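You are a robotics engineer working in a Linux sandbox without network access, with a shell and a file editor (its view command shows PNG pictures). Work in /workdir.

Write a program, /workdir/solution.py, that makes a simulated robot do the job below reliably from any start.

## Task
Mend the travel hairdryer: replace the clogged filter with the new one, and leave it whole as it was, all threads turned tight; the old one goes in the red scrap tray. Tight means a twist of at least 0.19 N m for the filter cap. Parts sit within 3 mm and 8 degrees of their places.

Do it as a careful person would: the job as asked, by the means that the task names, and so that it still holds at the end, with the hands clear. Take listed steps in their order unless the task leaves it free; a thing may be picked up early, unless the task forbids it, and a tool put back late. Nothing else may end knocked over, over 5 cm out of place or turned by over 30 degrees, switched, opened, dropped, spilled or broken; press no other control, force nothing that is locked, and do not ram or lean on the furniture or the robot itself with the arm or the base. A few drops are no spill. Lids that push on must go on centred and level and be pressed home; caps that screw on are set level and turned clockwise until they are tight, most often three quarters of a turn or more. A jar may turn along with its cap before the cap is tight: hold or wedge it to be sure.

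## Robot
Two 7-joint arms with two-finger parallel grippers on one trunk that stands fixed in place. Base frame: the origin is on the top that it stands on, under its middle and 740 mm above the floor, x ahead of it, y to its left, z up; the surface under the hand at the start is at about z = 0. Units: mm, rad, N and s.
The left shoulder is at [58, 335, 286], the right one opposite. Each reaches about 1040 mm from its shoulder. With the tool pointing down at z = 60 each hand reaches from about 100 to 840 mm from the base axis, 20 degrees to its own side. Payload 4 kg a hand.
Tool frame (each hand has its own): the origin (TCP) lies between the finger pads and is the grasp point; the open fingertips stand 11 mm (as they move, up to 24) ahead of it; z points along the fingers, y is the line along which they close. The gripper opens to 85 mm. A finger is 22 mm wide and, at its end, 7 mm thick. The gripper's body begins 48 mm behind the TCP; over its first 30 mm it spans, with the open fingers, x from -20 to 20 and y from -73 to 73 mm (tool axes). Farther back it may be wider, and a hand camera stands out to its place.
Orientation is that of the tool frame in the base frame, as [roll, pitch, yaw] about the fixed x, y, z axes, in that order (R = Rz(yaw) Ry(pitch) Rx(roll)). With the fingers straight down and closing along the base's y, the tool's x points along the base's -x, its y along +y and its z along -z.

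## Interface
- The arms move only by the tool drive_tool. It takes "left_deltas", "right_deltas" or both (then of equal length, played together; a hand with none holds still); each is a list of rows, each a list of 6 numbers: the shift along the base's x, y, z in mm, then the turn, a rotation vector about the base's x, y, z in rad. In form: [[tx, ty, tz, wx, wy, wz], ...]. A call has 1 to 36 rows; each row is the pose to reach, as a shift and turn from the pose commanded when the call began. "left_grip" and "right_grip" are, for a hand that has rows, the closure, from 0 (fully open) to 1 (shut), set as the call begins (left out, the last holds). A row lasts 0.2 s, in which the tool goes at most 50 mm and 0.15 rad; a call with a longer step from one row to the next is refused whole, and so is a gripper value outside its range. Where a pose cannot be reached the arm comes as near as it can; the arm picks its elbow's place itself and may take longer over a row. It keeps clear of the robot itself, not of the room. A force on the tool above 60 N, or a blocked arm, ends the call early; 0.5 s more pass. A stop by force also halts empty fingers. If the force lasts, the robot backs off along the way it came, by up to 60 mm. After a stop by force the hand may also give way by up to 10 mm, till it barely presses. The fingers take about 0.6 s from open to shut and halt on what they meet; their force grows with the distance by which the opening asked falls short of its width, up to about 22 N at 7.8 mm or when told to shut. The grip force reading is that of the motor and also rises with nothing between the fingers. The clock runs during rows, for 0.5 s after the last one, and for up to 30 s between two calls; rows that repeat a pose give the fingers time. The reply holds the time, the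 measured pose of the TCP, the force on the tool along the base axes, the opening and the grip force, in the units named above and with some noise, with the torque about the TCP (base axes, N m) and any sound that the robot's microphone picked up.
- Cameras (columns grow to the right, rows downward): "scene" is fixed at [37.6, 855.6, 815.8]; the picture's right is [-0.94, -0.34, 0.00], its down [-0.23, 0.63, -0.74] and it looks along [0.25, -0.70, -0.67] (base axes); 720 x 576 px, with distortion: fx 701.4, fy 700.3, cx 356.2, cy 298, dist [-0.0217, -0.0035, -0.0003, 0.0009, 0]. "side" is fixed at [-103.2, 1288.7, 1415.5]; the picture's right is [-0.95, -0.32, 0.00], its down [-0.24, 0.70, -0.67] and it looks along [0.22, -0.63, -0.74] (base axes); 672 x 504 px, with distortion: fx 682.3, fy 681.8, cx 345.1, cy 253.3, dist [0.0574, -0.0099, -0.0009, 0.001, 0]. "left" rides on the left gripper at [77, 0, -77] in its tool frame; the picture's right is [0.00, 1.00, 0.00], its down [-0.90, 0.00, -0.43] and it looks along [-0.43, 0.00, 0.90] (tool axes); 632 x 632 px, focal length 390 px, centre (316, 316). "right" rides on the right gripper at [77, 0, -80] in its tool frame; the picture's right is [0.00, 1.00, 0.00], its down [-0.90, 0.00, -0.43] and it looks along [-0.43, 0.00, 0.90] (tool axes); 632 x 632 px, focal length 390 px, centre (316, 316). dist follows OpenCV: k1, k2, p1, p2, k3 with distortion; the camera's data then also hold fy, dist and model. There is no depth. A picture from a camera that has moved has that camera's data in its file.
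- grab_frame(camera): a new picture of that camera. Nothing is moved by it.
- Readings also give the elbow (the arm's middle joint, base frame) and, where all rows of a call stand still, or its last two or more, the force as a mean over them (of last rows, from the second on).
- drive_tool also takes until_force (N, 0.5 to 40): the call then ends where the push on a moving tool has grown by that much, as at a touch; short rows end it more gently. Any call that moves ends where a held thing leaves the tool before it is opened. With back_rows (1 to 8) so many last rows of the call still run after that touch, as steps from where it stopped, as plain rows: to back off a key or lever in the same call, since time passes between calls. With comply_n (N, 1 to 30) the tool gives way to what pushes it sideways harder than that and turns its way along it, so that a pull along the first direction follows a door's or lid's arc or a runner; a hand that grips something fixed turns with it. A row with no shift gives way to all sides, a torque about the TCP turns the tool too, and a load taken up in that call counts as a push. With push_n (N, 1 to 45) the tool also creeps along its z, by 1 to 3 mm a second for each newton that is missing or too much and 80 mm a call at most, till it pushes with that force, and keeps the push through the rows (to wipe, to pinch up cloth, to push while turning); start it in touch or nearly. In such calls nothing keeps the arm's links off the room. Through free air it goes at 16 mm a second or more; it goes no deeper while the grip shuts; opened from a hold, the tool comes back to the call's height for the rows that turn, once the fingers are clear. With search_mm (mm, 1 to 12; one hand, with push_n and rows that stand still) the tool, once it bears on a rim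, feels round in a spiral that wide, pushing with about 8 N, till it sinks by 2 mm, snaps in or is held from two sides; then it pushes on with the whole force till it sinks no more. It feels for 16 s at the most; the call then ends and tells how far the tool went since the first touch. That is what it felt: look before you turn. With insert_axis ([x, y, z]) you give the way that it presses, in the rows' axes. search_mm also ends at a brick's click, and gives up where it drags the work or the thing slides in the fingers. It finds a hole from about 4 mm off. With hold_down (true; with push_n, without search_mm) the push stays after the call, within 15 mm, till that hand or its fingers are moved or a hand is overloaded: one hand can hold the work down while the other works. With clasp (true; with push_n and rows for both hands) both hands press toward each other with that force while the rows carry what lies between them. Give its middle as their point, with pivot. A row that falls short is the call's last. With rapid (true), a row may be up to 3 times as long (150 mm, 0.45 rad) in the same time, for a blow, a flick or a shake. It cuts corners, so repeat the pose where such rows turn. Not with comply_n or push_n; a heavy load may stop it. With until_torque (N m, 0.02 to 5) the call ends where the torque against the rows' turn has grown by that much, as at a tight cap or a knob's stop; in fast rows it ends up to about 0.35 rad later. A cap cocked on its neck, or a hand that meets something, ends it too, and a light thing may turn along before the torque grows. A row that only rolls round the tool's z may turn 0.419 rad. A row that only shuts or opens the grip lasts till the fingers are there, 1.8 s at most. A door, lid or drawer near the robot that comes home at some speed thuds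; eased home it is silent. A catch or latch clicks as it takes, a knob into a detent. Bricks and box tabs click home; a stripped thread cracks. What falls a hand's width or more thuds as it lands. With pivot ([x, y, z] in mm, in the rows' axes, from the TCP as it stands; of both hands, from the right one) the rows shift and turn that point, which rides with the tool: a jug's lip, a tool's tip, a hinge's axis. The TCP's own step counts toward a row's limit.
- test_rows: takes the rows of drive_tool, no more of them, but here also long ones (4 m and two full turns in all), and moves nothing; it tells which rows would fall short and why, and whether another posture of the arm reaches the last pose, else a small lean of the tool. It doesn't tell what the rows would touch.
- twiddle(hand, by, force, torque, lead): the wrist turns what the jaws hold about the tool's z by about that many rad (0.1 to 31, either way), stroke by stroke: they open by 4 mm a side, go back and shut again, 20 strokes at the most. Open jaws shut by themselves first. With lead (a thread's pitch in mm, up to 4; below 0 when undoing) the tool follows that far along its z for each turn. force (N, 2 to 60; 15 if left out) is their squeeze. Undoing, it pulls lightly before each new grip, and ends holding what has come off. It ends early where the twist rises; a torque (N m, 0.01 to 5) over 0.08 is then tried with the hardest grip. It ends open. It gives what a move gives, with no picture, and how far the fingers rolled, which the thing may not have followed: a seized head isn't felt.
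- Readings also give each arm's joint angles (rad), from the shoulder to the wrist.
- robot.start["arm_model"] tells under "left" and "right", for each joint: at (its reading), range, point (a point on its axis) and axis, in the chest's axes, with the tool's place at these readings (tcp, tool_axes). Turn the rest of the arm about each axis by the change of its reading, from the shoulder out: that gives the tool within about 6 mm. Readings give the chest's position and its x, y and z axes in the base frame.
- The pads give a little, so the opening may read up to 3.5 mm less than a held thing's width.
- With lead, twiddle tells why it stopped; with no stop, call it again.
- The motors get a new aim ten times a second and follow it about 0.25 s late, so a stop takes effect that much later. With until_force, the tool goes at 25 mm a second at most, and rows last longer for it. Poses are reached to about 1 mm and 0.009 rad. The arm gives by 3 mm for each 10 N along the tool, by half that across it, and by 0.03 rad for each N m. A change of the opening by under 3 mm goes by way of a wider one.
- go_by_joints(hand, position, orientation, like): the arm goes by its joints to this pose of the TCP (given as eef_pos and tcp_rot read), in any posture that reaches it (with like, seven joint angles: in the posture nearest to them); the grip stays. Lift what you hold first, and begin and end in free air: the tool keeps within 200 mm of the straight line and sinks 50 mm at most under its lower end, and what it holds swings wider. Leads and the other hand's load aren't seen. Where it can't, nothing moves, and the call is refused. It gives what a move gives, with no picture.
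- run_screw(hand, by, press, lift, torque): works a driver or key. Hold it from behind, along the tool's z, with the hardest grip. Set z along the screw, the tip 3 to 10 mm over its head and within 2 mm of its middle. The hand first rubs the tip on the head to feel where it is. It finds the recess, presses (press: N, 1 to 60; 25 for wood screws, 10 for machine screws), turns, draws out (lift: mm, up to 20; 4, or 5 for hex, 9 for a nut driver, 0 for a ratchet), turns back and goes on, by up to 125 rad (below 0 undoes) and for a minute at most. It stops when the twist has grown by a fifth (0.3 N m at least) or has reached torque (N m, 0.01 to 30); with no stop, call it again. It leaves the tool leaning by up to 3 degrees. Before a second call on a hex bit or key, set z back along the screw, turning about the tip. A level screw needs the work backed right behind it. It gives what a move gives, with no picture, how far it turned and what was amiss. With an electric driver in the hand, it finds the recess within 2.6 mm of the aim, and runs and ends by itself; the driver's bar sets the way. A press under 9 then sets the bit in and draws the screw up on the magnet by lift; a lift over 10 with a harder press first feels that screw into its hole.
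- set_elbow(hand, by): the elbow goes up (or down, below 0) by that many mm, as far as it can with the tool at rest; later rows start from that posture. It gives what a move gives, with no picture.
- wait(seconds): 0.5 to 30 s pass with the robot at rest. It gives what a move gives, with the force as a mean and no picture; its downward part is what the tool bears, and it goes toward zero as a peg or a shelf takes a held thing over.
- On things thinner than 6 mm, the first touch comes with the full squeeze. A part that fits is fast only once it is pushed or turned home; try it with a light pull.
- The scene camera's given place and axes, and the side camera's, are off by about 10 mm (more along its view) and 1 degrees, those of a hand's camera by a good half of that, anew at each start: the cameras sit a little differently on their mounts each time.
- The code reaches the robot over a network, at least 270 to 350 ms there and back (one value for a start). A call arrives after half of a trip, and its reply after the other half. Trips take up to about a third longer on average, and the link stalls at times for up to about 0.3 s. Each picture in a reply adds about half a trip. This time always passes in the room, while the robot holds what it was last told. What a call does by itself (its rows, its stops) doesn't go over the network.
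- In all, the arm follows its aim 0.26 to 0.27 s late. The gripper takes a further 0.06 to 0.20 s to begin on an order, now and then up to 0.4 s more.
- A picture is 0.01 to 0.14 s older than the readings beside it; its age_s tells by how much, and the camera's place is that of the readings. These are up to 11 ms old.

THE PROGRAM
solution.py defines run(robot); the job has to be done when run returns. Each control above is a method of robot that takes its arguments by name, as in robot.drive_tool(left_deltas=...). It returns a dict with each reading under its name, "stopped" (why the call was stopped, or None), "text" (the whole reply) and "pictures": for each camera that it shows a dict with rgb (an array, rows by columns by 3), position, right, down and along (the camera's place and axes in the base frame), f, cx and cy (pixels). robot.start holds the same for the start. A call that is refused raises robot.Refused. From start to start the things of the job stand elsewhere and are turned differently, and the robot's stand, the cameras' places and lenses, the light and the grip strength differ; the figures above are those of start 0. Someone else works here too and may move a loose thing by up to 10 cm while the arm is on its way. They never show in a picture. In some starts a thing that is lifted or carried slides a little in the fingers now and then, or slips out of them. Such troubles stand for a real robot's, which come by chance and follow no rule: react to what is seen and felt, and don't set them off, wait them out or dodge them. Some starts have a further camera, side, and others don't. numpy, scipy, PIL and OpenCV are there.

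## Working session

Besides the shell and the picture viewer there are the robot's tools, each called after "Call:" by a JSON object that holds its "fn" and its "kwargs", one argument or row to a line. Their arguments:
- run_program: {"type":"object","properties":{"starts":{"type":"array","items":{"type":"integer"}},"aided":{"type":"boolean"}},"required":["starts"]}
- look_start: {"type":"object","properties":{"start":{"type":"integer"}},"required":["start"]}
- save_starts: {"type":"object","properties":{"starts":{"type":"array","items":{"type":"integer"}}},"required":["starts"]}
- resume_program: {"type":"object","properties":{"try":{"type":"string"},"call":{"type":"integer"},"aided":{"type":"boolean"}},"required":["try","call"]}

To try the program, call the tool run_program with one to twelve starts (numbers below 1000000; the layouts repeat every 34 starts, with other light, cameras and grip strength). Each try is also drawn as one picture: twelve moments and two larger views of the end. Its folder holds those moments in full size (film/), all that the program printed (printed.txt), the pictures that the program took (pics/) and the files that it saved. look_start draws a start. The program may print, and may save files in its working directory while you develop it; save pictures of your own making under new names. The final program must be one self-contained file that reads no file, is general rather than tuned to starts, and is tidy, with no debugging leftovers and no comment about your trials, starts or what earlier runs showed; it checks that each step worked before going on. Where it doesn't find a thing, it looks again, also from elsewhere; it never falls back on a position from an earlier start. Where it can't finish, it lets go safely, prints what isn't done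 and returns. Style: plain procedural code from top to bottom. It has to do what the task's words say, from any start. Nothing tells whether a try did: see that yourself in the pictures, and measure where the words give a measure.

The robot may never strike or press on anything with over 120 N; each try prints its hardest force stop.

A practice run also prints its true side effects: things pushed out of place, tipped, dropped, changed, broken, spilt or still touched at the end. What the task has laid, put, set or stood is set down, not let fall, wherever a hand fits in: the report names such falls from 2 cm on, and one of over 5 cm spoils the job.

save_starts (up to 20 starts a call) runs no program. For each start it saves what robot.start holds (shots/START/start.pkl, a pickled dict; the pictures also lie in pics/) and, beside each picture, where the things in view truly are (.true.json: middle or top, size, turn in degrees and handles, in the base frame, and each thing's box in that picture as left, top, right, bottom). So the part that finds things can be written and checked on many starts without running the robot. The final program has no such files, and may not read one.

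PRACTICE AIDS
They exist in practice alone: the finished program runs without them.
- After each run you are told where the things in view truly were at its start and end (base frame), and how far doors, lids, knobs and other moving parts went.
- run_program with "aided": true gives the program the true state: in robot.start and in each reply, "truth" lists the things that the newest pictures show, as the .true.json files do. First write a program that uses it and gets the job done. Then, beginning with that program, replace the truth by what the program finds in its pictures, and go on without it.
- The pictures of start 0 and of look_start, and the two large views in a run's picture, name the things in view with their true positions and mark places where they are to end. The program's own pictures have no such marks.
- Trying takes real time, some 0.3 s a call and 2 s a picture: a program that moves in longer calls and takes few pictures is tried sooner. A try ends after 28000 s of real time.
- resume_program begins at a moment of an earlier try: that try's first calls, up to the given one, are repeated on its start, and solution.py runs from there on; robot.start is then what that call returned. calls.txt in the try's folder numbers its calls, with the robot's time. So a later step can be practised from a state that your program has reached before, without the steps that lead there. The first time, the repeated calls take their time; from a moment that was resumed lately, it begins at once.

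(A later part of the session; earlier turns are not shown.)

View /workdir/my/m1.png

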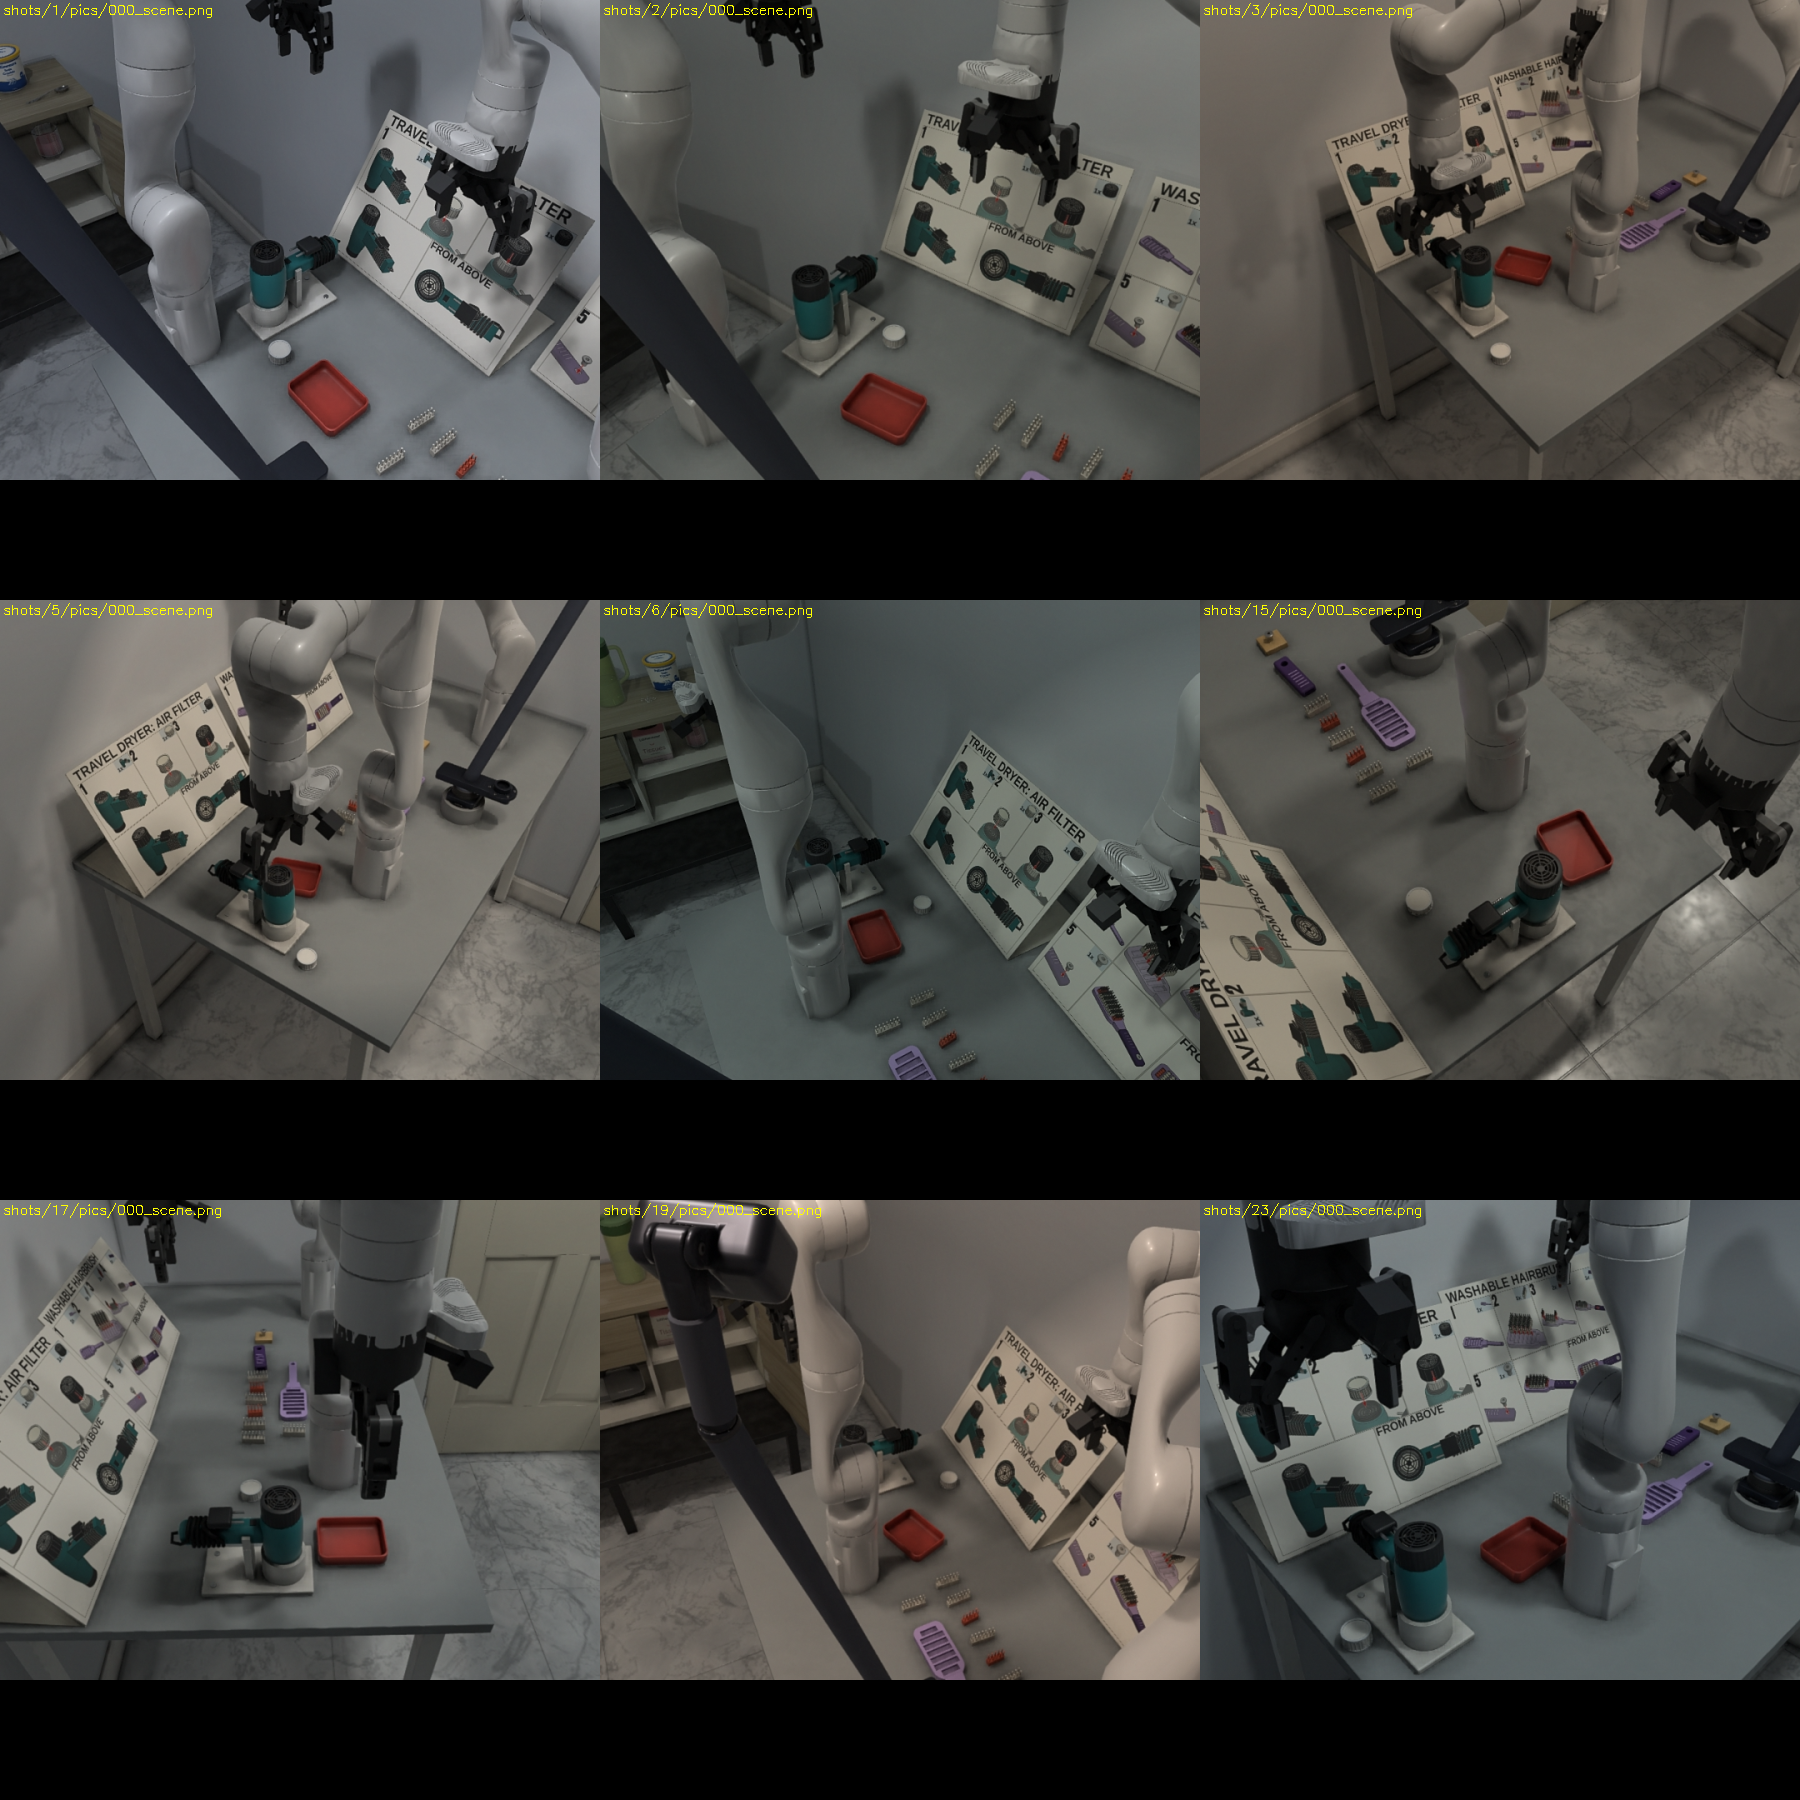

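View /workdir/my/m2.png

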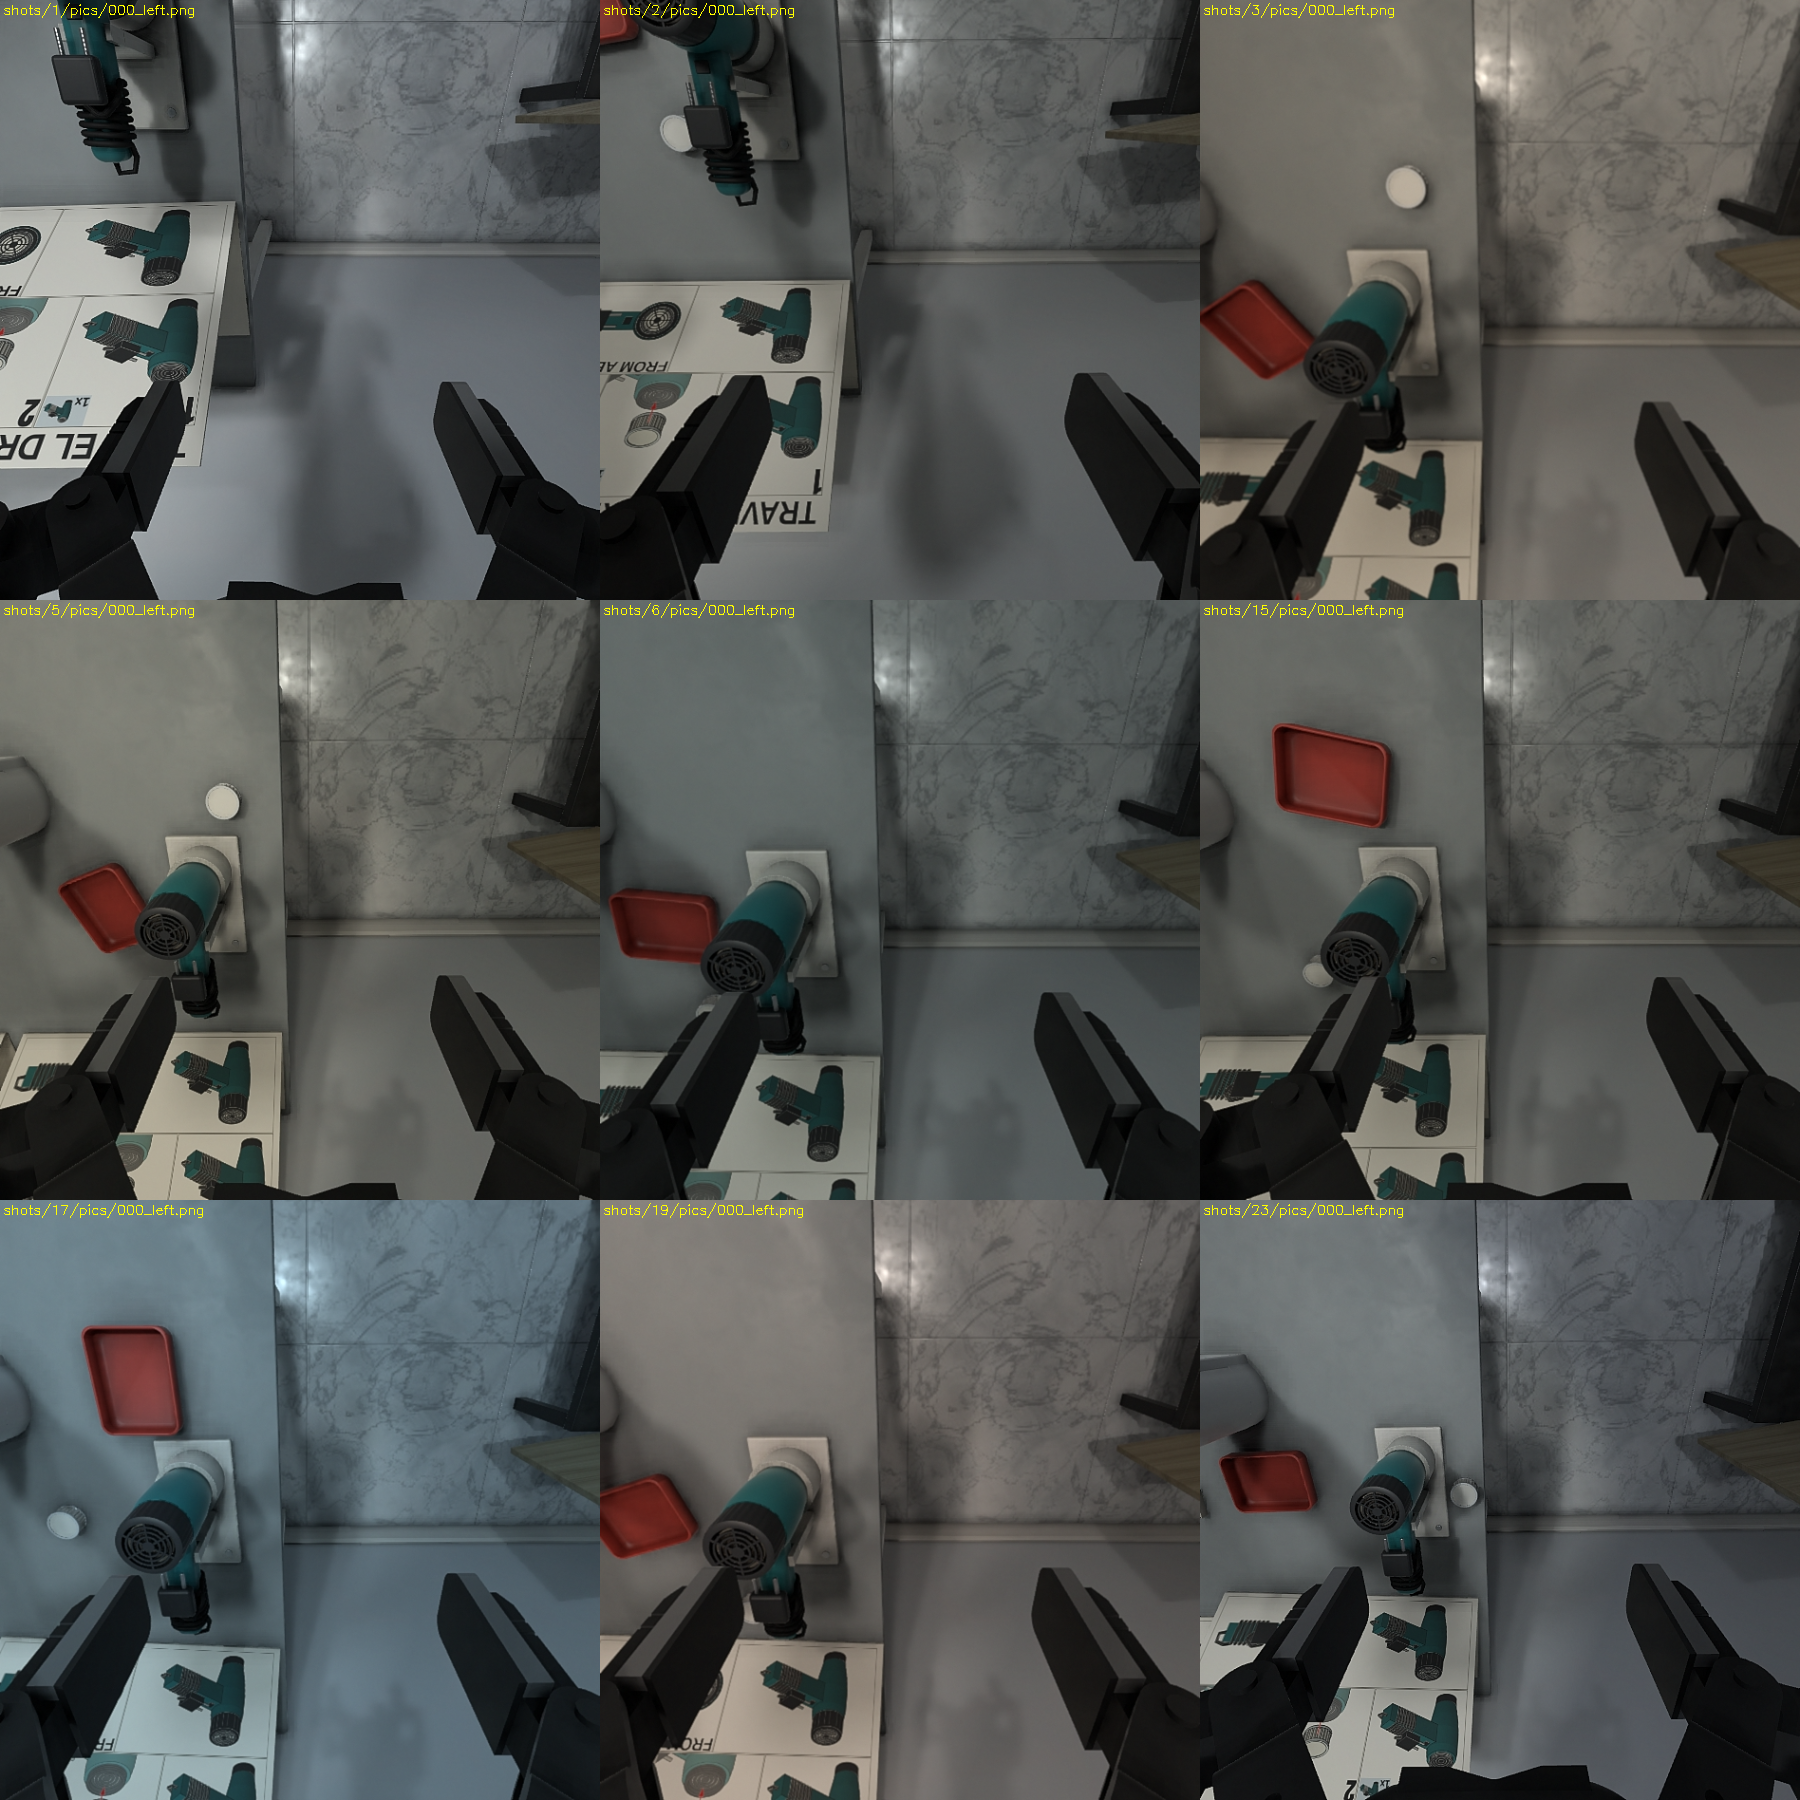

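```bash
cd /workdir; cat > summ2.py <<'E'
import pickle,json,glob,numpy as np
L=np.array([60,330]);R=np.array([60,-330])
for s in range(34):
    T={}
    for ss in (s,s+34):
      for f in glob.glob(f'shots/{ss}/pics/*.true.json'):
        for t in json.load(open(f))['things']:
            T[t['name']]=t
    st=pickle.load(open(f'shots/{s}/start.pkl','rb'))
    o=f'{s:2d} '
    for n in ['filter cap','new filter','scrap tray']:
        p=np.array((T[n].get('centre') or T[n]['top'])[:2])
        o+=f'{n[:6]} {p[0]:4.0f},{p[1]:4.0f} L{np.linalg.norm(p-L):4.0f} R{np.linalg.norm(p-R):4.0f} | '
    pl=st['pictures']['left']; pr=st['pictures']['right']
    Rt=np.diag([-1,1,-1])
    o+=f"yaw {T['scrap tray']['yaw']:5.0f} "+str(np.round(Rt@(np.array(pl['position'])-st['left_eef_pos'])))+str(np.round(Rt@np.array(pl['along']),2))+f" f{pl['f']} {pl['rgb'].shape[:2]}"+str(np.round(Rt@(np.array(pr['position'])-st['right_eef_pos'])))+f" f{pr['f']}"
    print(o)
print(st['pictures']['left'].keys(),st['pictures']['scene'].keys())
E
python3 summ2.py
python3 -c "
import cv2
im=cv2.imread('shots/2/pics/000_scene.png')[120:420,320:660]
cv2.imwrite('my/a.png',cv2.resize(im,None,fx=3.5,fy=3.5,interpolation=cv2.INTER_CUBIC))"
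```

```text
 0 filter  203, 303 L 146 R 649 | new fi  302, 376 L 246 R 746 | scrap   225, 138 L 253 R 496 | yaw   -98 [ 77.   1. -78.][-0.43  0.    0.9 ] f390.2 (632, 632)[ 77.   1. -80.] f390.2
 1 filter  203, 303 L 146 R 649 | new fi  165, 219 L 153 R 559 | scrap   175, 101 L 256 R 446 | yaw   -87 [ 77.   1. -80.][-0.43 -0.    0.9 ] f390.2 (632, 632)[ 77.   1. -80.] f390.2
 2 filter  253, 303 L 195 R 662 | new fi  347, 215 L 309 R 616 | scrap   218, 134 L 252 R 490 | yaw   -82 [ 78.  -0. -81.][-0.43  0.    0.9 ] f390.2 (632, 632)[ 77.  -0. -80.] f390.2
 3 filter  153, 553 L 242 R 888 | new fi   39, 584 L 255 R 914 | scrap   207, 389 L 158 R 734 | yaw  -149 [ 77.   1. -80.][-0.43  0.    0.9 ] f390.2 (632, 632)[ 77.   0. -80.] f390.2
 4 filter  203, 303 L 146 R 649 | new fi  328, 190 L 302 R 585 | scrap   153, 185 L 172 R 523 | yaw   -99 [ 76.  -1. -81.][-0.43  0.    0.9 ] f390.2 (632, 632)[ 77.  -1. -80.] f390.2
 5 filter  153, 553 L 242 R 888 | new fi   64, 586 L 256 R 916 | scrap   204, 422 L 171 R 766 | yaw  -159 [ 76.  -1. -81.][-0.43 -0.    0.9 ] f390.2 (632, 632)[ 77.  -1. -80.] f390.2
 6 filter  153, 553 L 242 R 888 | new fi  330, 428 L 287 R 805 | scrap   200, 403 L 158 R 746 | yaw   -96 [ 76.   0. -81.][-0.43 -0.    0.9 ] f390.2 (632, 632)[ 76.   0. -80.] f390.2
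 7 filter  203, 303 L 146 R 649 | new fi  334, 229 L 292 R 623 | scrap   178, 127 L 235 R 472 | yaw   -79 [ 77.   1. -81.][-0.43  0.    0.9 ] f390.2 (632, 632)[ 77.   0. -80.] f390.2
 8 filter  203, 303 L 146 R 649 | new fi  333, 185 L 309 R 583 | scrap   210, 138 L 244 R 491 | yaw  -104 [ 77.   1. -81.][-0.43  0.    0.9 ] f390.2 (632, 632)[ 77.   1. -80.] f390.2
 9 filter  203, 303 L 146 R 649 | new fi  301, 376 L 245 R 746 | scrap   230, 184 L 224 R 541 | yaw   113 [ 76.  -1. -81.][-0.43  0.    0.9 ] f390.2 (632, 632)[ 77.  -1. -80.] f390.2
10 filter  203, 303 L 146 R 649 | new fi  316, 215 L 281 R 602 | scrap   178, 188 L 185 R 531 | yaw   -69 [ 77.   1. -80.][-0.43 -0.    0.9 ] f390.2 (632, 632)[ 78.   0. -80.] f390.2
11 filter  203, 303 L 146 R 649 | new fi  271, 221 L 237 R 590 | scrap   121, 165 L 176 R 499 | yaw   -10 [ 76.  -0. -80.][-0.43  0.    0.9 ] f390.2 (632, 632)[ 77.  -0. -79.] f390.2
12 filter  203, 303 L 146 R 649 | new fi  272, 171 L 265 R 544 | scrap   141, 190 L 162 R 526 | yaw  -109 [ 78.   0. -80.][-0.43 -0.    0.9 ] f390.2 (632, 632)[ 77.   0. -80.] f390.2
13 filter  203, 303 L 146 R 649 | new fi  304, 165 L 295 R 552 | scrap   182, 152 L 216 R 497 | yaw   -97 [ 76.   1. -81.][-0.43  0.    0.9 ] f390.2 (632, 632)[ 77.   0. -80.] f390.2
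14 filter  203, 303 L 146 R 649 | new fi  367, 209 L 330 R 620 | scrap   166, 163 L 198 R 504 | yaw  -105 [ 76.  -0. -80.][-0.43 -0.    0.9 ] f390.2 (632, 632)[ 81.  -0. -77.] f390.2
15 filter  153, 553 L 242 R 888 | new fi  275, 433 L 238 R 793 | scrap    31, 498 L 170 R 829 | yaw    79 [ 77.  -1. -81.][-0.43  0.    0.9 ] f390.2 (632, 632)[ 77.  -0. -80.] f390.2
16 filter  203, 303 L 146 R 649 | new fi  285, 189 L 266 R 566 | scrap   129, 184 L 161 R 519 | yaw   -55 [ 78.   0. -81.][-0.43  0.    0.9 ] f390.2 (632, 632)[ 78.   0. -80.] f390.2
17 filter  153, 553 L 242 R 888 | new fi  212, 383 L 161 R 729 | scrap    42, 504 L 175 R 834 | yaw   180 [ 78.   0. -80.][-0.43 -0.    0.9 ] f390.2 (632, 632)[ 77.   0. -80.] f390.2
18 filter  203, 303 L 146 R 649 | new fi  349, 202 L 316 R 605 | scrap   217, 187 L 212 R 540 | yaw   180 [ 78.   1. -81.][-0.43  0.    0.9 ] f390.2 (632, 632)[ 78.   0. -80.] f390.2
19 filter  153, 553 L 242 R 888 | new fi  348, 477 L 323 R 857 | scrap   205, 365 L 149 R 710 | yaw   -73 [ 77.   1. -80.][-0.43 -0.    0.9 ] f390.2 (632, 632)[ 77.   0. -80.] f390.2
20 filter  253, 303 L 195 R 662 | new fi  210, 178 L 214 R 530 | scrap   359, 189 L 331 R 599 | yaw   -35 [ 78.  -0. -80.][-0.43 -0.    0.9 ] f390.2 (632, 632)[ 78.  -0. -80.] f390.2
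21 filter  203, 303 L 146 R 649 | new fi  337, 218 L 299 R 614 | scrap   175, 127 L 233 R 471 | yaw   -57 [ 78.   0. -81.][-0.43 -0.    0.9 ] f390.2 (632, 632)[ 78.  -0. -80.] f390.2
22 filter  203, 303 L 146 R 649 | new fi  199,  65 L 299 R 419 | scrap   196, 178 L 204 R 526 | yaw   -14 [ 78.   1. -81.][-0.43  0.    0.9 ] f390.2 (632, 632)[ 78.   0. -80.] f390.2
23 filter  153, 553 L 242 R 888 | new fi  202, 625 L 327 R 965 | scrap   181, 353 L 123 R 694 | yaw    91 [ 76.   0. -80.][-0.43 -0.    0.9 ] f390.2 (632, 632)[ 77.   0. -80.] f390.2
24 filter  203, 303 L 146 R 649 | new fi  381, 192 L 349 R 613 | scrap   193, 179 L 201 R 526 | yaw   -59 [ 77.   1. -81.][-0.43 -0.    0.9 ] f390.2 (632, 632)[ 77.   0. -80.] f390.2
25 filter  203, 303 L 146 R 649 | new fi  366, 216 L 327 R 626 | scrap   121, 186 L 156 R 520 | yaw   -90 [ 76.  -0. -81.][-0.43  0.    0.9 ] f390.2 (632, 632)[ 76.  -0. -80.] f390.2
26 filter  153, 553 L 242 R 888 | new fi  153, 629 L 313 R 963 | scrap   189, 419 L 157 R 760 | yaw   -71 [ 78.   0. -81.][-0.43 -0.    0.9 ] f390.2 (632, 632)[ 77.  -0. -80.] f390.2
27 filter  253, 303 L 195 R 662 | new fi  350, 178 L 327 R 585 | scrap   240, 153 L 252 R 515 | yaw   -99 [ 78.   0. -81.][-0.43  0.    0.9 ] f390.2 (632, 632)[ 78.  -0. -80.] f390.2
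28 filter  203, 303 L 146 R 649 | new fi  351, 190 L 323 R 596 | scrap   203, 124 L 251 R 476 | yaw    52 [ 77.   1. -81.][-0.43  0.    0.9 ] f390.2 (632, 632)[ 77.   0. -80.] f390.2
29 filter  203, 303 L 146 R 649 | new fi  373, 196 L 340 R 612 | scrap   183, 104 L 257 R 451 | yaw   171 [ 76.   1. -81.][-0.43  0.    0.9 ] f390.2 (632, 632)[ 76.   0. -80.] f390.2
30 filter  153, 553 L 242 R 888 | new fi   96, 631 L 303 R 962 | scrap   237, 428 L 202 R 778 | yaw  -104 [ 78.  -0. -80.][-0.43 -0.    0.9 ] f390.2 (632, 632)[ 77.  -0. -80.] f390.2
31 filter  203, 303 L 146 R 649 | new fi  308, 142 L 311 R 533 | scrap   198, 172 L 210 R 521 | yaw  -103 [ 78.  -1. -81.][-0.43  0.    0.9 ] f390.2 (632, 632)[ 77.  -0. -80.] f390.2
32 filter  203, 303 L 146 R 649 | new fi  385, 156 L 369 R 585 | scrap   163, 158 L 200 R 499 | yaw   -78 [ 77.   1. -81.][-0.43  0.    0.9 ] f390.2 (632, 632)[ 77.   1. -80.] f390.2
33 filter  203, 303 L 146 R 649 | new fi  295, 201 L 268 R 581 | scrap   158, 112 L 239 R 453 | yaw    22 [ 78.   1. -81.][-0.43 -0.    0.9 ] f390.2 (632, 632)[ 77.   0. -80.] f390.2
dict_keys(['position', 'right', 'down', 'along', 'f', 'cx', 'cy', 'age_s', 'rgb']) dict_keys(['position', 'right', 'down', 'along', 'f', 'cx', 'cy', 'fy', 'dist', 'model', 'age_s', 'rgb'])
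```

View /workdir/my/a.png

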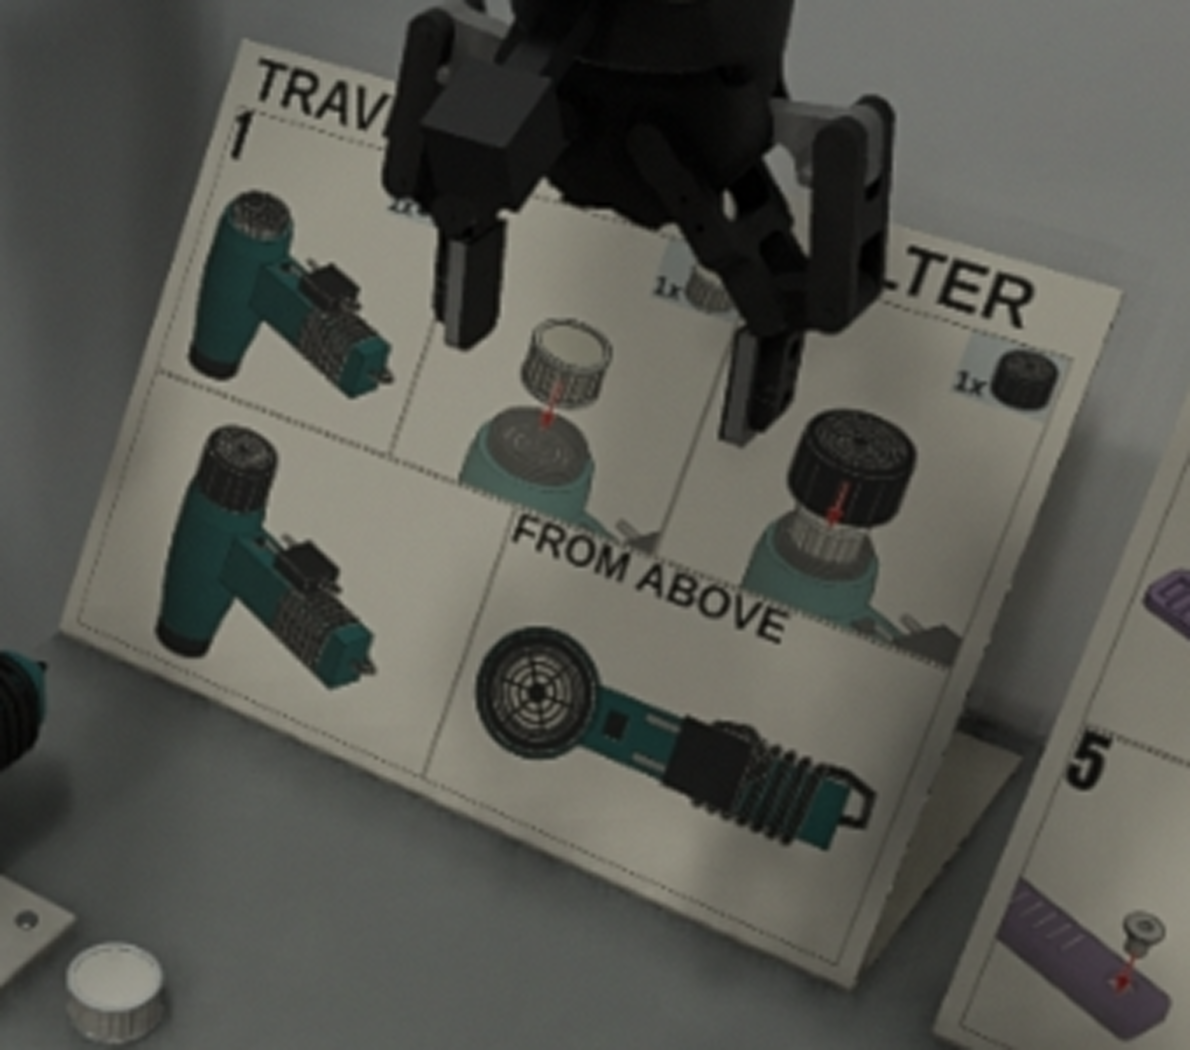

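```bash
cd /workdir; cat > kin.py <<'E'
import numpy as np,pickle
from scipy.spatial.transform import Rotation as Rot
def fk(m,q):
    R=np.eye(3);t=np.zeros(3);pts=[];axs=[]
    for i in range(7):
        a=np.array(m['axis'][i]);a=a/np.linalg.norm(a);p=np.array(m['point'][i])
        pts.append(R@p+t);axs.append(R@a)
        Ri=Rot.from_rotvec(a*(q[i]-m['at'][i])).as_matrix()
        t=R@(p-Ri@p)+t;R=R@Ri
    return R@np.array(m['tcp'])+t,R@np.array(m['tool_axes']).T,np.array(pts),np.array(axs)
if __name__=='__main__':
    np.set_printoptions(precision=3,suppress=True)
    for s in (0,3,7):
      st=pickle.load(open(f'shots/{s}/start.pkl','rb'))
      for h in ('left','right'):
        m=st['arm_model'][h]
        p,R,pts,axs=fk(m,np.zeros(7))
        print(s,h,p+[0,0,285.8],'\n',R,'\n',np.c_[pts+[0,0,285.8],axs])
    for s in range(40):
      st=pickle.load(open(f'shots/{s}/start.pkl','rb'))
      print(s,st['left_joint angles'],st['right_joint angles'])
E
python3 kin.py
```

```text
0 left [  60.     328.64  1330.478] 
 [[-1.  0. -0.]
 [-0. -1.  0.]
 [-0.  0.  1.]] 
 [[  60.     330.     157.5      0.       0.      -1.   ]
 [  60.043  335.376  285.8     -0.       1.       0.   ]
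 [  59.955  341.722  496.191    0.       0.       1.   ]
 [  60.019  335.39   706.631   -0.       1.       0.   ]
 [  60.029  328.989  915.077   -0.       0.       1.   ]
 [  60.045  328.773 1020.978   -0.       1.      -0.   ]
 [  60.018  328.637 1188.378   -0.       0.       1.   ]]
0 right [  60.105 -328.558 1330.528] 
 [[-1.  0. -0.]
 [-0. -1. -0.]
 [-0. -0.  1.]] 
 [[  60.    -330.     157.5      0.       0.       1.   ]
 [  59.966 -335.381  285.8      0.       1.       0.   ]
 [  59.98  -341.779  496.219    0.      -0.      -1.   ]
 [  59.975 -335.355  706.63    -0.       1.       0.   ]
 [  59.961 -328.987  915.002    0.       0.      -1.   ]
 [  59.967 -328.852 1021.028   -0.       1.       0.   ]
 [  60.013 -328.614 1188.528    0.       0.      -1.   ]]
3 left [  60.     328.579 1330.447] 
 [[-1.  0.  0.]
 [-0. -1. -0.]
 [ 0. -0.  1.]] 
 [[  60.     330.     157.5      0.       0.      -1.   ]
 [  60.034  335.408  285.8      0.       1.       0.   ]
 [  60.014  341.786  496.225    0.       0.       1.   ]
 [  59.992  335.357  706.582   -0.       1.       0.   ]
 [  60.029  329.002  915.09     0.      -0.       1.   ]
 [  60.05   328.818 1020.947    0.       1.       0.   ]
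 [  60.062  328.605 1188.347    0.      -0.       1.   ]]
3 right [  59.884 -328.608 1330.387] 
 [[-1. -0. -0.]
 [ 0. -1.  0.]
 [-0.  0.  1.]] 
 [[  60.    -330.     157.5      0.       0.       1.   ]
 [  60.033 -335.371  285.8     -0.       1.       0.   ]
 [  60.009 -341.758  496.229    0.      -0.      -1.   ]
 [  59.956 -335.345  706.533   -0.       1.       0.   ]
 [  59.917 -329.033  915.012    0.       0.      -1.   ]
 [  59.874 -328.814 1020.887    0.       1.       0.   ]
 [  59.816 -328.612 1188.387    0.      -0.      -1.   ]]
7 left [  59.868  328.658 1330.551] 
 [[-1. -0. -0.]
 [ 0. -1. -0.]
 [-0. -0.  1.]] 
 [[  60.     330.     157.5      0.       0.      -1.   ]
 [  59.95   335.376  285.8      0.       1.       0.   ]
 [  59.972  341.792  496.179   -0.       0.       1.   ]
 [  59.908  335.346  706.643    0.       1.       0.   ]
 [  59.952  329.017  915.164   -0.       0.       1.   ]
 [  59.921  328.806 1021.051    0.       1.       0.   ]
 [  59.886  328.648 1188.551   -0.      -0.       1.   ]]
7 right [  60.007 -328.567 1330.413] 
 [[-1. -0.  0.]
 [ 0. -1.  0.]
 [ 0.  0.  1.]] 
 [[  60.    -330.     157.5      0.       0.       1.   ]
 [  59.999 -335.391  285.8      0.       1.       0.   ]
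 [  59.969 -341.745  496.178   -0.       0.      -1.   ]
 [  60.012 -335.351  706.568    0.       1.      -0.   ]
 [  59.974 -329.013  915.042   -0.       0.      -1.   ]
 [  60.009 -328.811 1020.913    0.       1.      -0.   ]
 [  59.998 -328.607 1188.413   -0.      -0.      -1.   ]]
0 [-0.33, 0.291, 0.396, 1.478, -0.113, 1.395, -2.41] [0.845, 0.394, 0.0, 1.223, 0.0, 1.522, 2.297]
1 [-0.112, 0.141, 0.367, 1.482, -0.051, 1.527, -2.665] [0.888, 0.463, -0.005, 1.276, 0.002, 1.401, 2.248]
2 [0.04, 0.155, 0.541, 1.36, -0.08, 1.649, -2.653] [0.901, 0.428, 0.045, 1.145, -0.019, 1.569, 2.283]
3 [-1.522, 0.094, 0.052, 1.705, -0.007, 1.342, -1.566] [0.499, 0.595, -0.806, 1.162, 0.419, 1.545, 1.918]
4 [-0.161, 0.035, 0.314, 1.541, -0.01, 1.567, -2.667] [0.873, 0.422, 0.026, 1.339, -0.01, 1.379, 2.293]
5 [-1.496, 0.077, 0.08, 1.585, -0.005, 1.48, -1.566] [0.66, 0.548, -0.119, 0.951, 0.061, 1.646, 2.384]
6 [-1.491, 0.096, 0.086, 1.709, -0.009, 1.337, -1.562] [0.853, 0.387, 0.024, 1.225, -0.009, 1.527, 2.311]
7 [-0.159, 0.101, 0.464, 1.571, -0.045, 1.48, -2.515] [0.864, 0.351, 0.086, 1.276, -0.03, 1.515, 2.358]
8 [-0.328, 0.009, 0.119, 1.583, -0.002, 1.55, -2.695] [0.852, 0.415, 0.002, 1.351, -0.002, 1.375, 2.293]
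9 [-0.148, 0.03, 0.234, 1.531, -0.007, 1.583, -2.759] [0.841, 0.4, -0.007, 1.248, 0.002, 1.494, 2.293]
10 [-0.119, 0.164, 0.56, 1.428, -0.087, 1.574, -2.47] [0.911, 0.44, 0.049, 1.157, -0.021, 1.546, 2.276]
11 [0.003, 0.087, 0.559, 1.489, -0.047, 1.578, -2.59] [0.922, 0.447, 0.058, 1.115, -0.024, 1.58, 2.271]
12 [-0.798, -0.079, -0.33, 1.557, -0.026, 1.66, -2.674] [0.846, 0.386, 0.035, 1.396, -0.014, 1.36, 2.33]
13 [-0.48, 0.382, 0.349, 1.274, -0.129, 1.506, -2.328] [0.668, 0.51, -0.037, 0.993, 0.017, 1.639, 2.442]
14 [-0.052, 0.251, 0.562, 1.524, -0.134, 1.405, -2.52] [0.883, 0.421, 0.031, 1.241, -0.012, 1.48, 2.288]
15 [-1.484, 0.091, 0.094, 1.695, -0.009, 1.356, -1.562] [0.806, 0.349, 0.003, 1.306, -0.002, 1.489, 2.339]
16 [-0.038, 0.171, 0.489, 1.574, -0.08, 1.417, -2.609] [0.897, 0.463, 0.009, 1.278, -0.005, 1.401, 2.253]
17 [-1.522, 0.08, 0.052, 1.632, -0.003, 1.429, -1.567] [0.899, 0.464, 0.009, 1.274, -0.005, 1.403, 2.251]
18 [0.115, 0.264, 0.67, 1.417, -0.162, 1.517, -2.595] [0.81, 0.66, 0.012, 0.747, -0.009, 1.737, 2.34]
19 [-1.47, 0.087, 0.11, 1.686, -0.01, 1.368, -1.56] [0.909, 0.496, -0.003, 0.855, 0.002, 1.789, 2.229]
20 [-0.091, 0.077, 0.307, 1.566, -0.023, 1.503, -2.742] [0.929, 0.496, 0.042, 0.824, -0.021, 1.82, 2.244]
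21 [-0.11, 0.059, 0.382, 1.545, -0.023, 1.541, -2.649] [0.902, 0.468, 0.009, 1.269, -0.005, 1.405, 2.25]
22 [-0.347, -0.038, -0.024, 1.511, -0.002, 1.667, -2.819] [0.817, 0.66, 0.009, 0.82, -0.005, 1.662, 2.332]
23 [-1.518, 0.073, 0.056, 1.449, -0.003, 1.62, -1.567] [0.895, 0.435, 0.035, 1.257, -0.014, 1.452, 2.279]
24 [-0.042, 0.33, 0.611, 1.419, -0.188, 1.45, -2.492] [0.911, 0.435, 0.058, 1.094, -0.024, 1.613, 2.281]
25 [0.389, 0.108, 0.833, 1.393, -0.08, 1.676, -2.71] [0.789, 0.368, -0.026, 1.422, 0.009, 1.349, 2.327]
26 [-1.492, 0.075, 0.084, 1.531, -0.007, 1.536, -1.566] [0.803, 0.382, -0.023, 1.403, 0.009, 1.356, 2.316]
27 [-0.236, 0.267, 0.469, 1.524, -0.122, 1.381, -2.428] [0.909, 0.44, 0.045, 1.187, -0.019, 1.515, 2.274]
28 [0.119, 0.164, 0.646, 1.574, -0.099, 1.435, -2.608] [0.923, 0.476, 0.019, 1.044, -0.009, 1.621, 2.234]
29 [-0.264, 0.133, 0.415, 1.548, -0.054, 1.471, -2.461] [0.852, 0.417, 0.002, 1.349, -0.002, 1.375, 2.293]
30 [-1.438, 0.082, 0.145, 1.628, -0.012, 1.433, -1.559] [0.901, 0.435, 0.04, 1.211, -0.017, 1.496, 2.278]
31 [-0.344, 0.045, 0.278, 1.515, -0.012, 1.583, -2.52] [0.862, 0.417, 0.0, 1.171, 0.0, 1.553, 2.279]
32 [-0.401, 0.302, 0.38, 1.431, -0.112, 1.429, -2.36] [0.833, 0.625, 0.131, 0.799, -0.079, 1.721, 2.403]
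33 [-0.044, 0.108, 0.525, 1.44, -0.054, 1.607, -2.578] [0.85, 0.415, 0.002, 1.353, -0.002, 1.374, 2.295]
34 [0.086, 0.199, 0.51, 1.436, -0.096, 1.531, -2.723] [0.913, 0.405, 0.094, 1.189, -0.037, 1.548, 2.318]
35 [-0.382, 0.332, 0.429, 1.4, -0.138, 1.44, -2.332] [0.846, 0.653, 0.089, 0.853, -0.054, 1.637, 2.361]
36 [0.016, 0.059, 0.442, 1.62, -0.024, 1.468, -2.714] [0.927, 0.457, 0.052, 1.183, -0.023, 1.501, 2.264]
37 [-1.442, 0.077, 0.14, 1.557, -0.01, 1.51, -1.56] [0.908, 0.429, 0.061, 1.063, -0.026, 1.649, 2.288]
38 [0.012, 0.113, 0.585, 1.435, -0.063, 1.613, -2.576] [0.927, 0.45, 0.061, 1.103, -0.026, 1.59, 2.271]
39 [-1.494, 0.075, 0.082, 1.539, -0.007, 1.527, -1.566] [0.846, 0.387, 0.016, 1.141, -0.005, 1.614, 2.309]
```

```bash
cd /workdir; cat > devlib.py <<'E'
import numpy as np, cv2, json, pickle
from scipy.spatial.transform import Rotation as Rot
class Ctx: pass
C=Ctx()
def init(robot):
    C.robot=robot; C.last=robot.start; C.n=0
    C.cmd={h:(np.array(robot.start[h+'_eef_pos'],float),Rot.from_euler('xyz',robot.start[h+'_tcp_rot']).as_matrix()) for h in('left','right')}
def down(yaw): return Rot.from_euler('xyz',[np.pi,0,yaw]).as_matrix()
def meas(h):
    r=C.last; return np.array(r[h+'_eef_pos'],float),Rot.from_euler('xyz',r[h+'_tcp_rot']).as_matrix()
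def show(tag,r,h):
    C.last=r
    print(tag,'t',r['t'],'pos',r[h+'_eef_pos'],'rot',r[h+'_tcp_rot'],'F',r[h+'_wrist_force'],'M',r[h+'_moment'],'w',r[h+'_gripper_width'],'gf',r[h+'_grasp_force'],'q',r[h+'_joint angles'],'stop',r['stopped'],list(r.get('pictures') or []))
    extra=[l for l in r['text'].split('\n') if not l.startswith(('left_','right_','chest','t:'))]
    if extra: print('    ',extra)
def move(h,p,R,grip=None,step=40,astep=0.13,hold=0,**kw):
    p0,R0=meas(h)
    d=np.array(p,float)-p0; w=Rot.from_matrix(R@R0.T).as_rotvec()
    n=max(1,int(np.ceil(max(np.linalg.norm(d)/step,np.linalg.norm(w)/astep))))
    rows=[list(np.r_[d,w]*(i+1)/n) for i in range(n)]+[list(np.r_[d,w])]*hold
    a={h+'_deltas':rows}
    if grip is not None: a[h+'_grip']=grip
    r=C.robot.drive_tool(**a,**kw); show('move',r,h); return r
def grab(cam,name=None):
    r=C.robot.grab_frame(camera=cam); C.n+=1
    pic=r['pictures'][cam]
    pickle.dump((pic,{k:v for k,v in r.items() if k!='pictures'}),open(f'g{C.n:02d}_{name or cam}.pkl','wb'))
    return pic
E
cat > solution.py <<'E'
import sys; sys.path.insert(0,'/workdir')
from devlib import *
def run(robot):
    init(robot)
    print([a for a in dir(robot) if not a.startswith('_')])
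    r=move('left',[62,676,380],down(np.pi))
    print(r['text']); print(r.keys())
    move('right',[300,150,380],down(np.pi/2))
    move('right',[203,303,330],down(0))
    grab('right')
    move('right',[203,303,230],down(0))
    grab('right')
    move('right',[203,303,200],down(0))
    grab('right')
    move('right',[203,303,154],down(0),step=10)
    grab('right')
    r=robot.twiddle(hand='right',by=-3,force=20,lead=-2); show('tw',r,'right'); print(r['text'])
    grab('right')
    r=robot.twiddle(hand='right',by=-12,force=20,lead=-2); show('tw',r,'right'); print(r['text'])
    grab('right'); grab('scene')
    p,R=meas('right')
    move('right',p+[0,0,50],R,step=10)
    grab('right'); grab('scene')
E
```

```text
(no output)
```

Call:
{"fn": "run_program", "kwargs": {
  "starts": [0],
  "aided": true
}}

```text
start 0: the program ran to its end; ended at 90 s after 18 calls; force stops 0; side effects: inlet cap is still touched; picture: runs/003_start0/film.png
truly, at the start (base frame, mm): new filter middle [302.0, 376.0, 11.0], turned -34.0 degrees; filter cap middle [203.0, 303.0, 151.0], turned 0.0 degrees; clogged filter middle [203.0, 303.0, 149.0], turned 0.0 degrees; scrap tray top [225.0, 138.0, 4.0], turned -98.0 degrees; long pin row middle [265.0, -17.0, 14.0], turned -94.0 degrees; dryer leaflet middle [566.0, 179.0, 133.0], turned -95.0 degrees; long pin row middle [265.0, -62.0, 14.0], turned -90.0 degrees; short pin row middle [265.0, -107.0, 14.0], turned -86.0 degrees; red scrap tray middle [225.0, 138.0, 13.0], turned -98.0 degrees; travel dryer middle [268.0, 303.0, 77.0], turned 0.0 degrees; long pin row middle [182.0, -37.0, 14.0], turned -94.0 degrees; long pin row middle [265.0, -152.0, 14.0], turned -94.0 degrees; short pin row middle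 [265.0, -197.0, 14.0], turned -90.0 degrees; brush body middle [182.0, -197.0, 7.0], turned -90.0 degrees; hairbrush leaflet middle [581.0, -267.0, 133.0], turned -90.0 degrees; long pin row middle [265.0, -242.0, 14.0], turned -86.0 degrees
truly, at the end (base frame, mm): new filter middle [302.0, 376.0, 11.0], turned -34.0 degrees; filter cap middle [205.0, 300.0, 210.0], turned -119.0 degrees; clogged filter middle [205.0, 303.0, 149.0], turned 1.0 degrees; scrap tray top [225.0, 138.0, 4.0], turned -98.0 degrees; travel dryer middle [269.0, 303.0, 77.0], turned 1.0 degrees; red scrap tray middle [225.0, 138.0, 13.0], turned -98.0 degrees; long pin row middle [265.0, -17.0, 14.0], turned -94.0 degrees; dryer leaflet middle [566.0, 179.0, 133.0], turned -95.0 degrees; long pin row middle [265.0, -62.0, 14.0], turned -90.0 degrees
 -1.237] stop None []
     ["right joints allow a turn about the tool's z of: [2.094, -2.269]"]
tw t 48.9 pos [203.8, 301.9, 157.6] rot [-3.12, 0.0, 0.892] F [0.3, -0.4, -0.3] M [-0.01, -0.03, -0.05] w 70.8 gf 0.1 q [1.347, 0.934, 0.03, 0.857, -0.044, 1.34, -0.429] stop None []
     ['fingers rolled: -3.002', 'strokes: 4']
t: 48.9
left_eef_pos: [63.1, 676.6, 380.9]
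left_tcp_rot: [3.141, 0.0, 3.141]
left_wrist_force: [-0.6, -0.4, -0.1]
left_mean force: [-0.05, 0.21, 0.09]
left_moment: [0.02, 0.02, 0.01]
left_gripper_width: 85.2
left_grasp_force: 0.0
left_joint angles: [-0.857, 0.079, 0.785, 1.56, -0.056, 1.525, -1.499]
left_elbow: [79.6, 362.8, 707.5]
right_eef_pos: [203.8, 301.9, 157.6]
right_tcp_rot: [-3.12, 0.0, 0.892]
right_wrist_force: [0.3, -0.4, -0.3]
right_mean force: [-0.03, -0.14, 0.0]
right_moment: [-0.01, -0.03, -0.05]
right_gripper_width: 70.8
right_grasp_force: 0.1
right_joint angles: [1.347, 0.934, 0.03, 0.857, -0.044, 1.34, -0.429]
right_elbow: [141.4, -4.6, 538.2]
chest position: [-0.1, -0.1, 285.8]
chest axes: [[1.0, 0.0, 0.0], [0.0, 1.0, 0.0], [0.0, 0.0, 1.0]]
fingers rolled: -3.002
strokes: 4
tw t 86.3 pos [205.7, 301.6, 168.3] rot [-3.131, -0.018, 2.119] F [0.3, 0.3, 0.2] M [0.01, -0.01, -0.02] w 56.4 gf 21.2 q [1.229, 0.955, -0.3, 0.817, 0.229, 1.389, 0.674] stop it has come off its thread and is still held []
     ['fingers rolled: -7.505', 'strokes: 3', 'stopped: it has come off its thread and is still held']
t: 86.3
left_eef_pos: [63.1, 676.6, 380.9]
left_tcp_rot: [3.141, 0.0, 3.141]
left_wrist_force: [1.3, 0.0, -0.4]
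left_moment: [0.02, 0.01, -0.01]
left_gripper_width: 85.2
left_grasp_force: 0.0
left_joint angles: [-0.857, 0.079, 0.785, 1.56, -0.056, 1.525, -1.499]
left_elbow: [79.6, 362.8, 707.5]
right_eef_pos: [205.7, 301.6, 168.3]
right_tcp_rot: [-3.131, -0.018, 2.119]
right_wrist_force: [0.3, 0.3, 0.2]
right_moment: [0.01, -0.01, -0.02]
right_gripper_width: 56.4
right_grasp_force: 21.2
right_joint angles: [1.229, 0.955, -0.3, 0.817, 0.229, 1.389, 0.674]
right_elbow: [179.4, -8.0, 531.8]
chest position: [-0.1, -0.1, 285.8]
chest axes: [[1.0, 0.0, 0.0], [0.0, 1.0, 0.0], [0.0, 0.0, 1.0]]
fingers rolled: -7.505
strokes: 3
stopped: it has come off its thread and is still held
move t 89.2 pos [204.4, 301.3, 217.7] rot [-3.131, -0.017, 2.121] F [0.0, -0.6, -0.1] M [0.01, 0.02, 0.0] w 56.4 gf 21.7 q [1.241, 0.932, -0.304, 0.703, 0.223, 1.524, 0.686] stop None []
     ["right joints allow a turn about the tool's z of: [4.014, -0.349]"]
```

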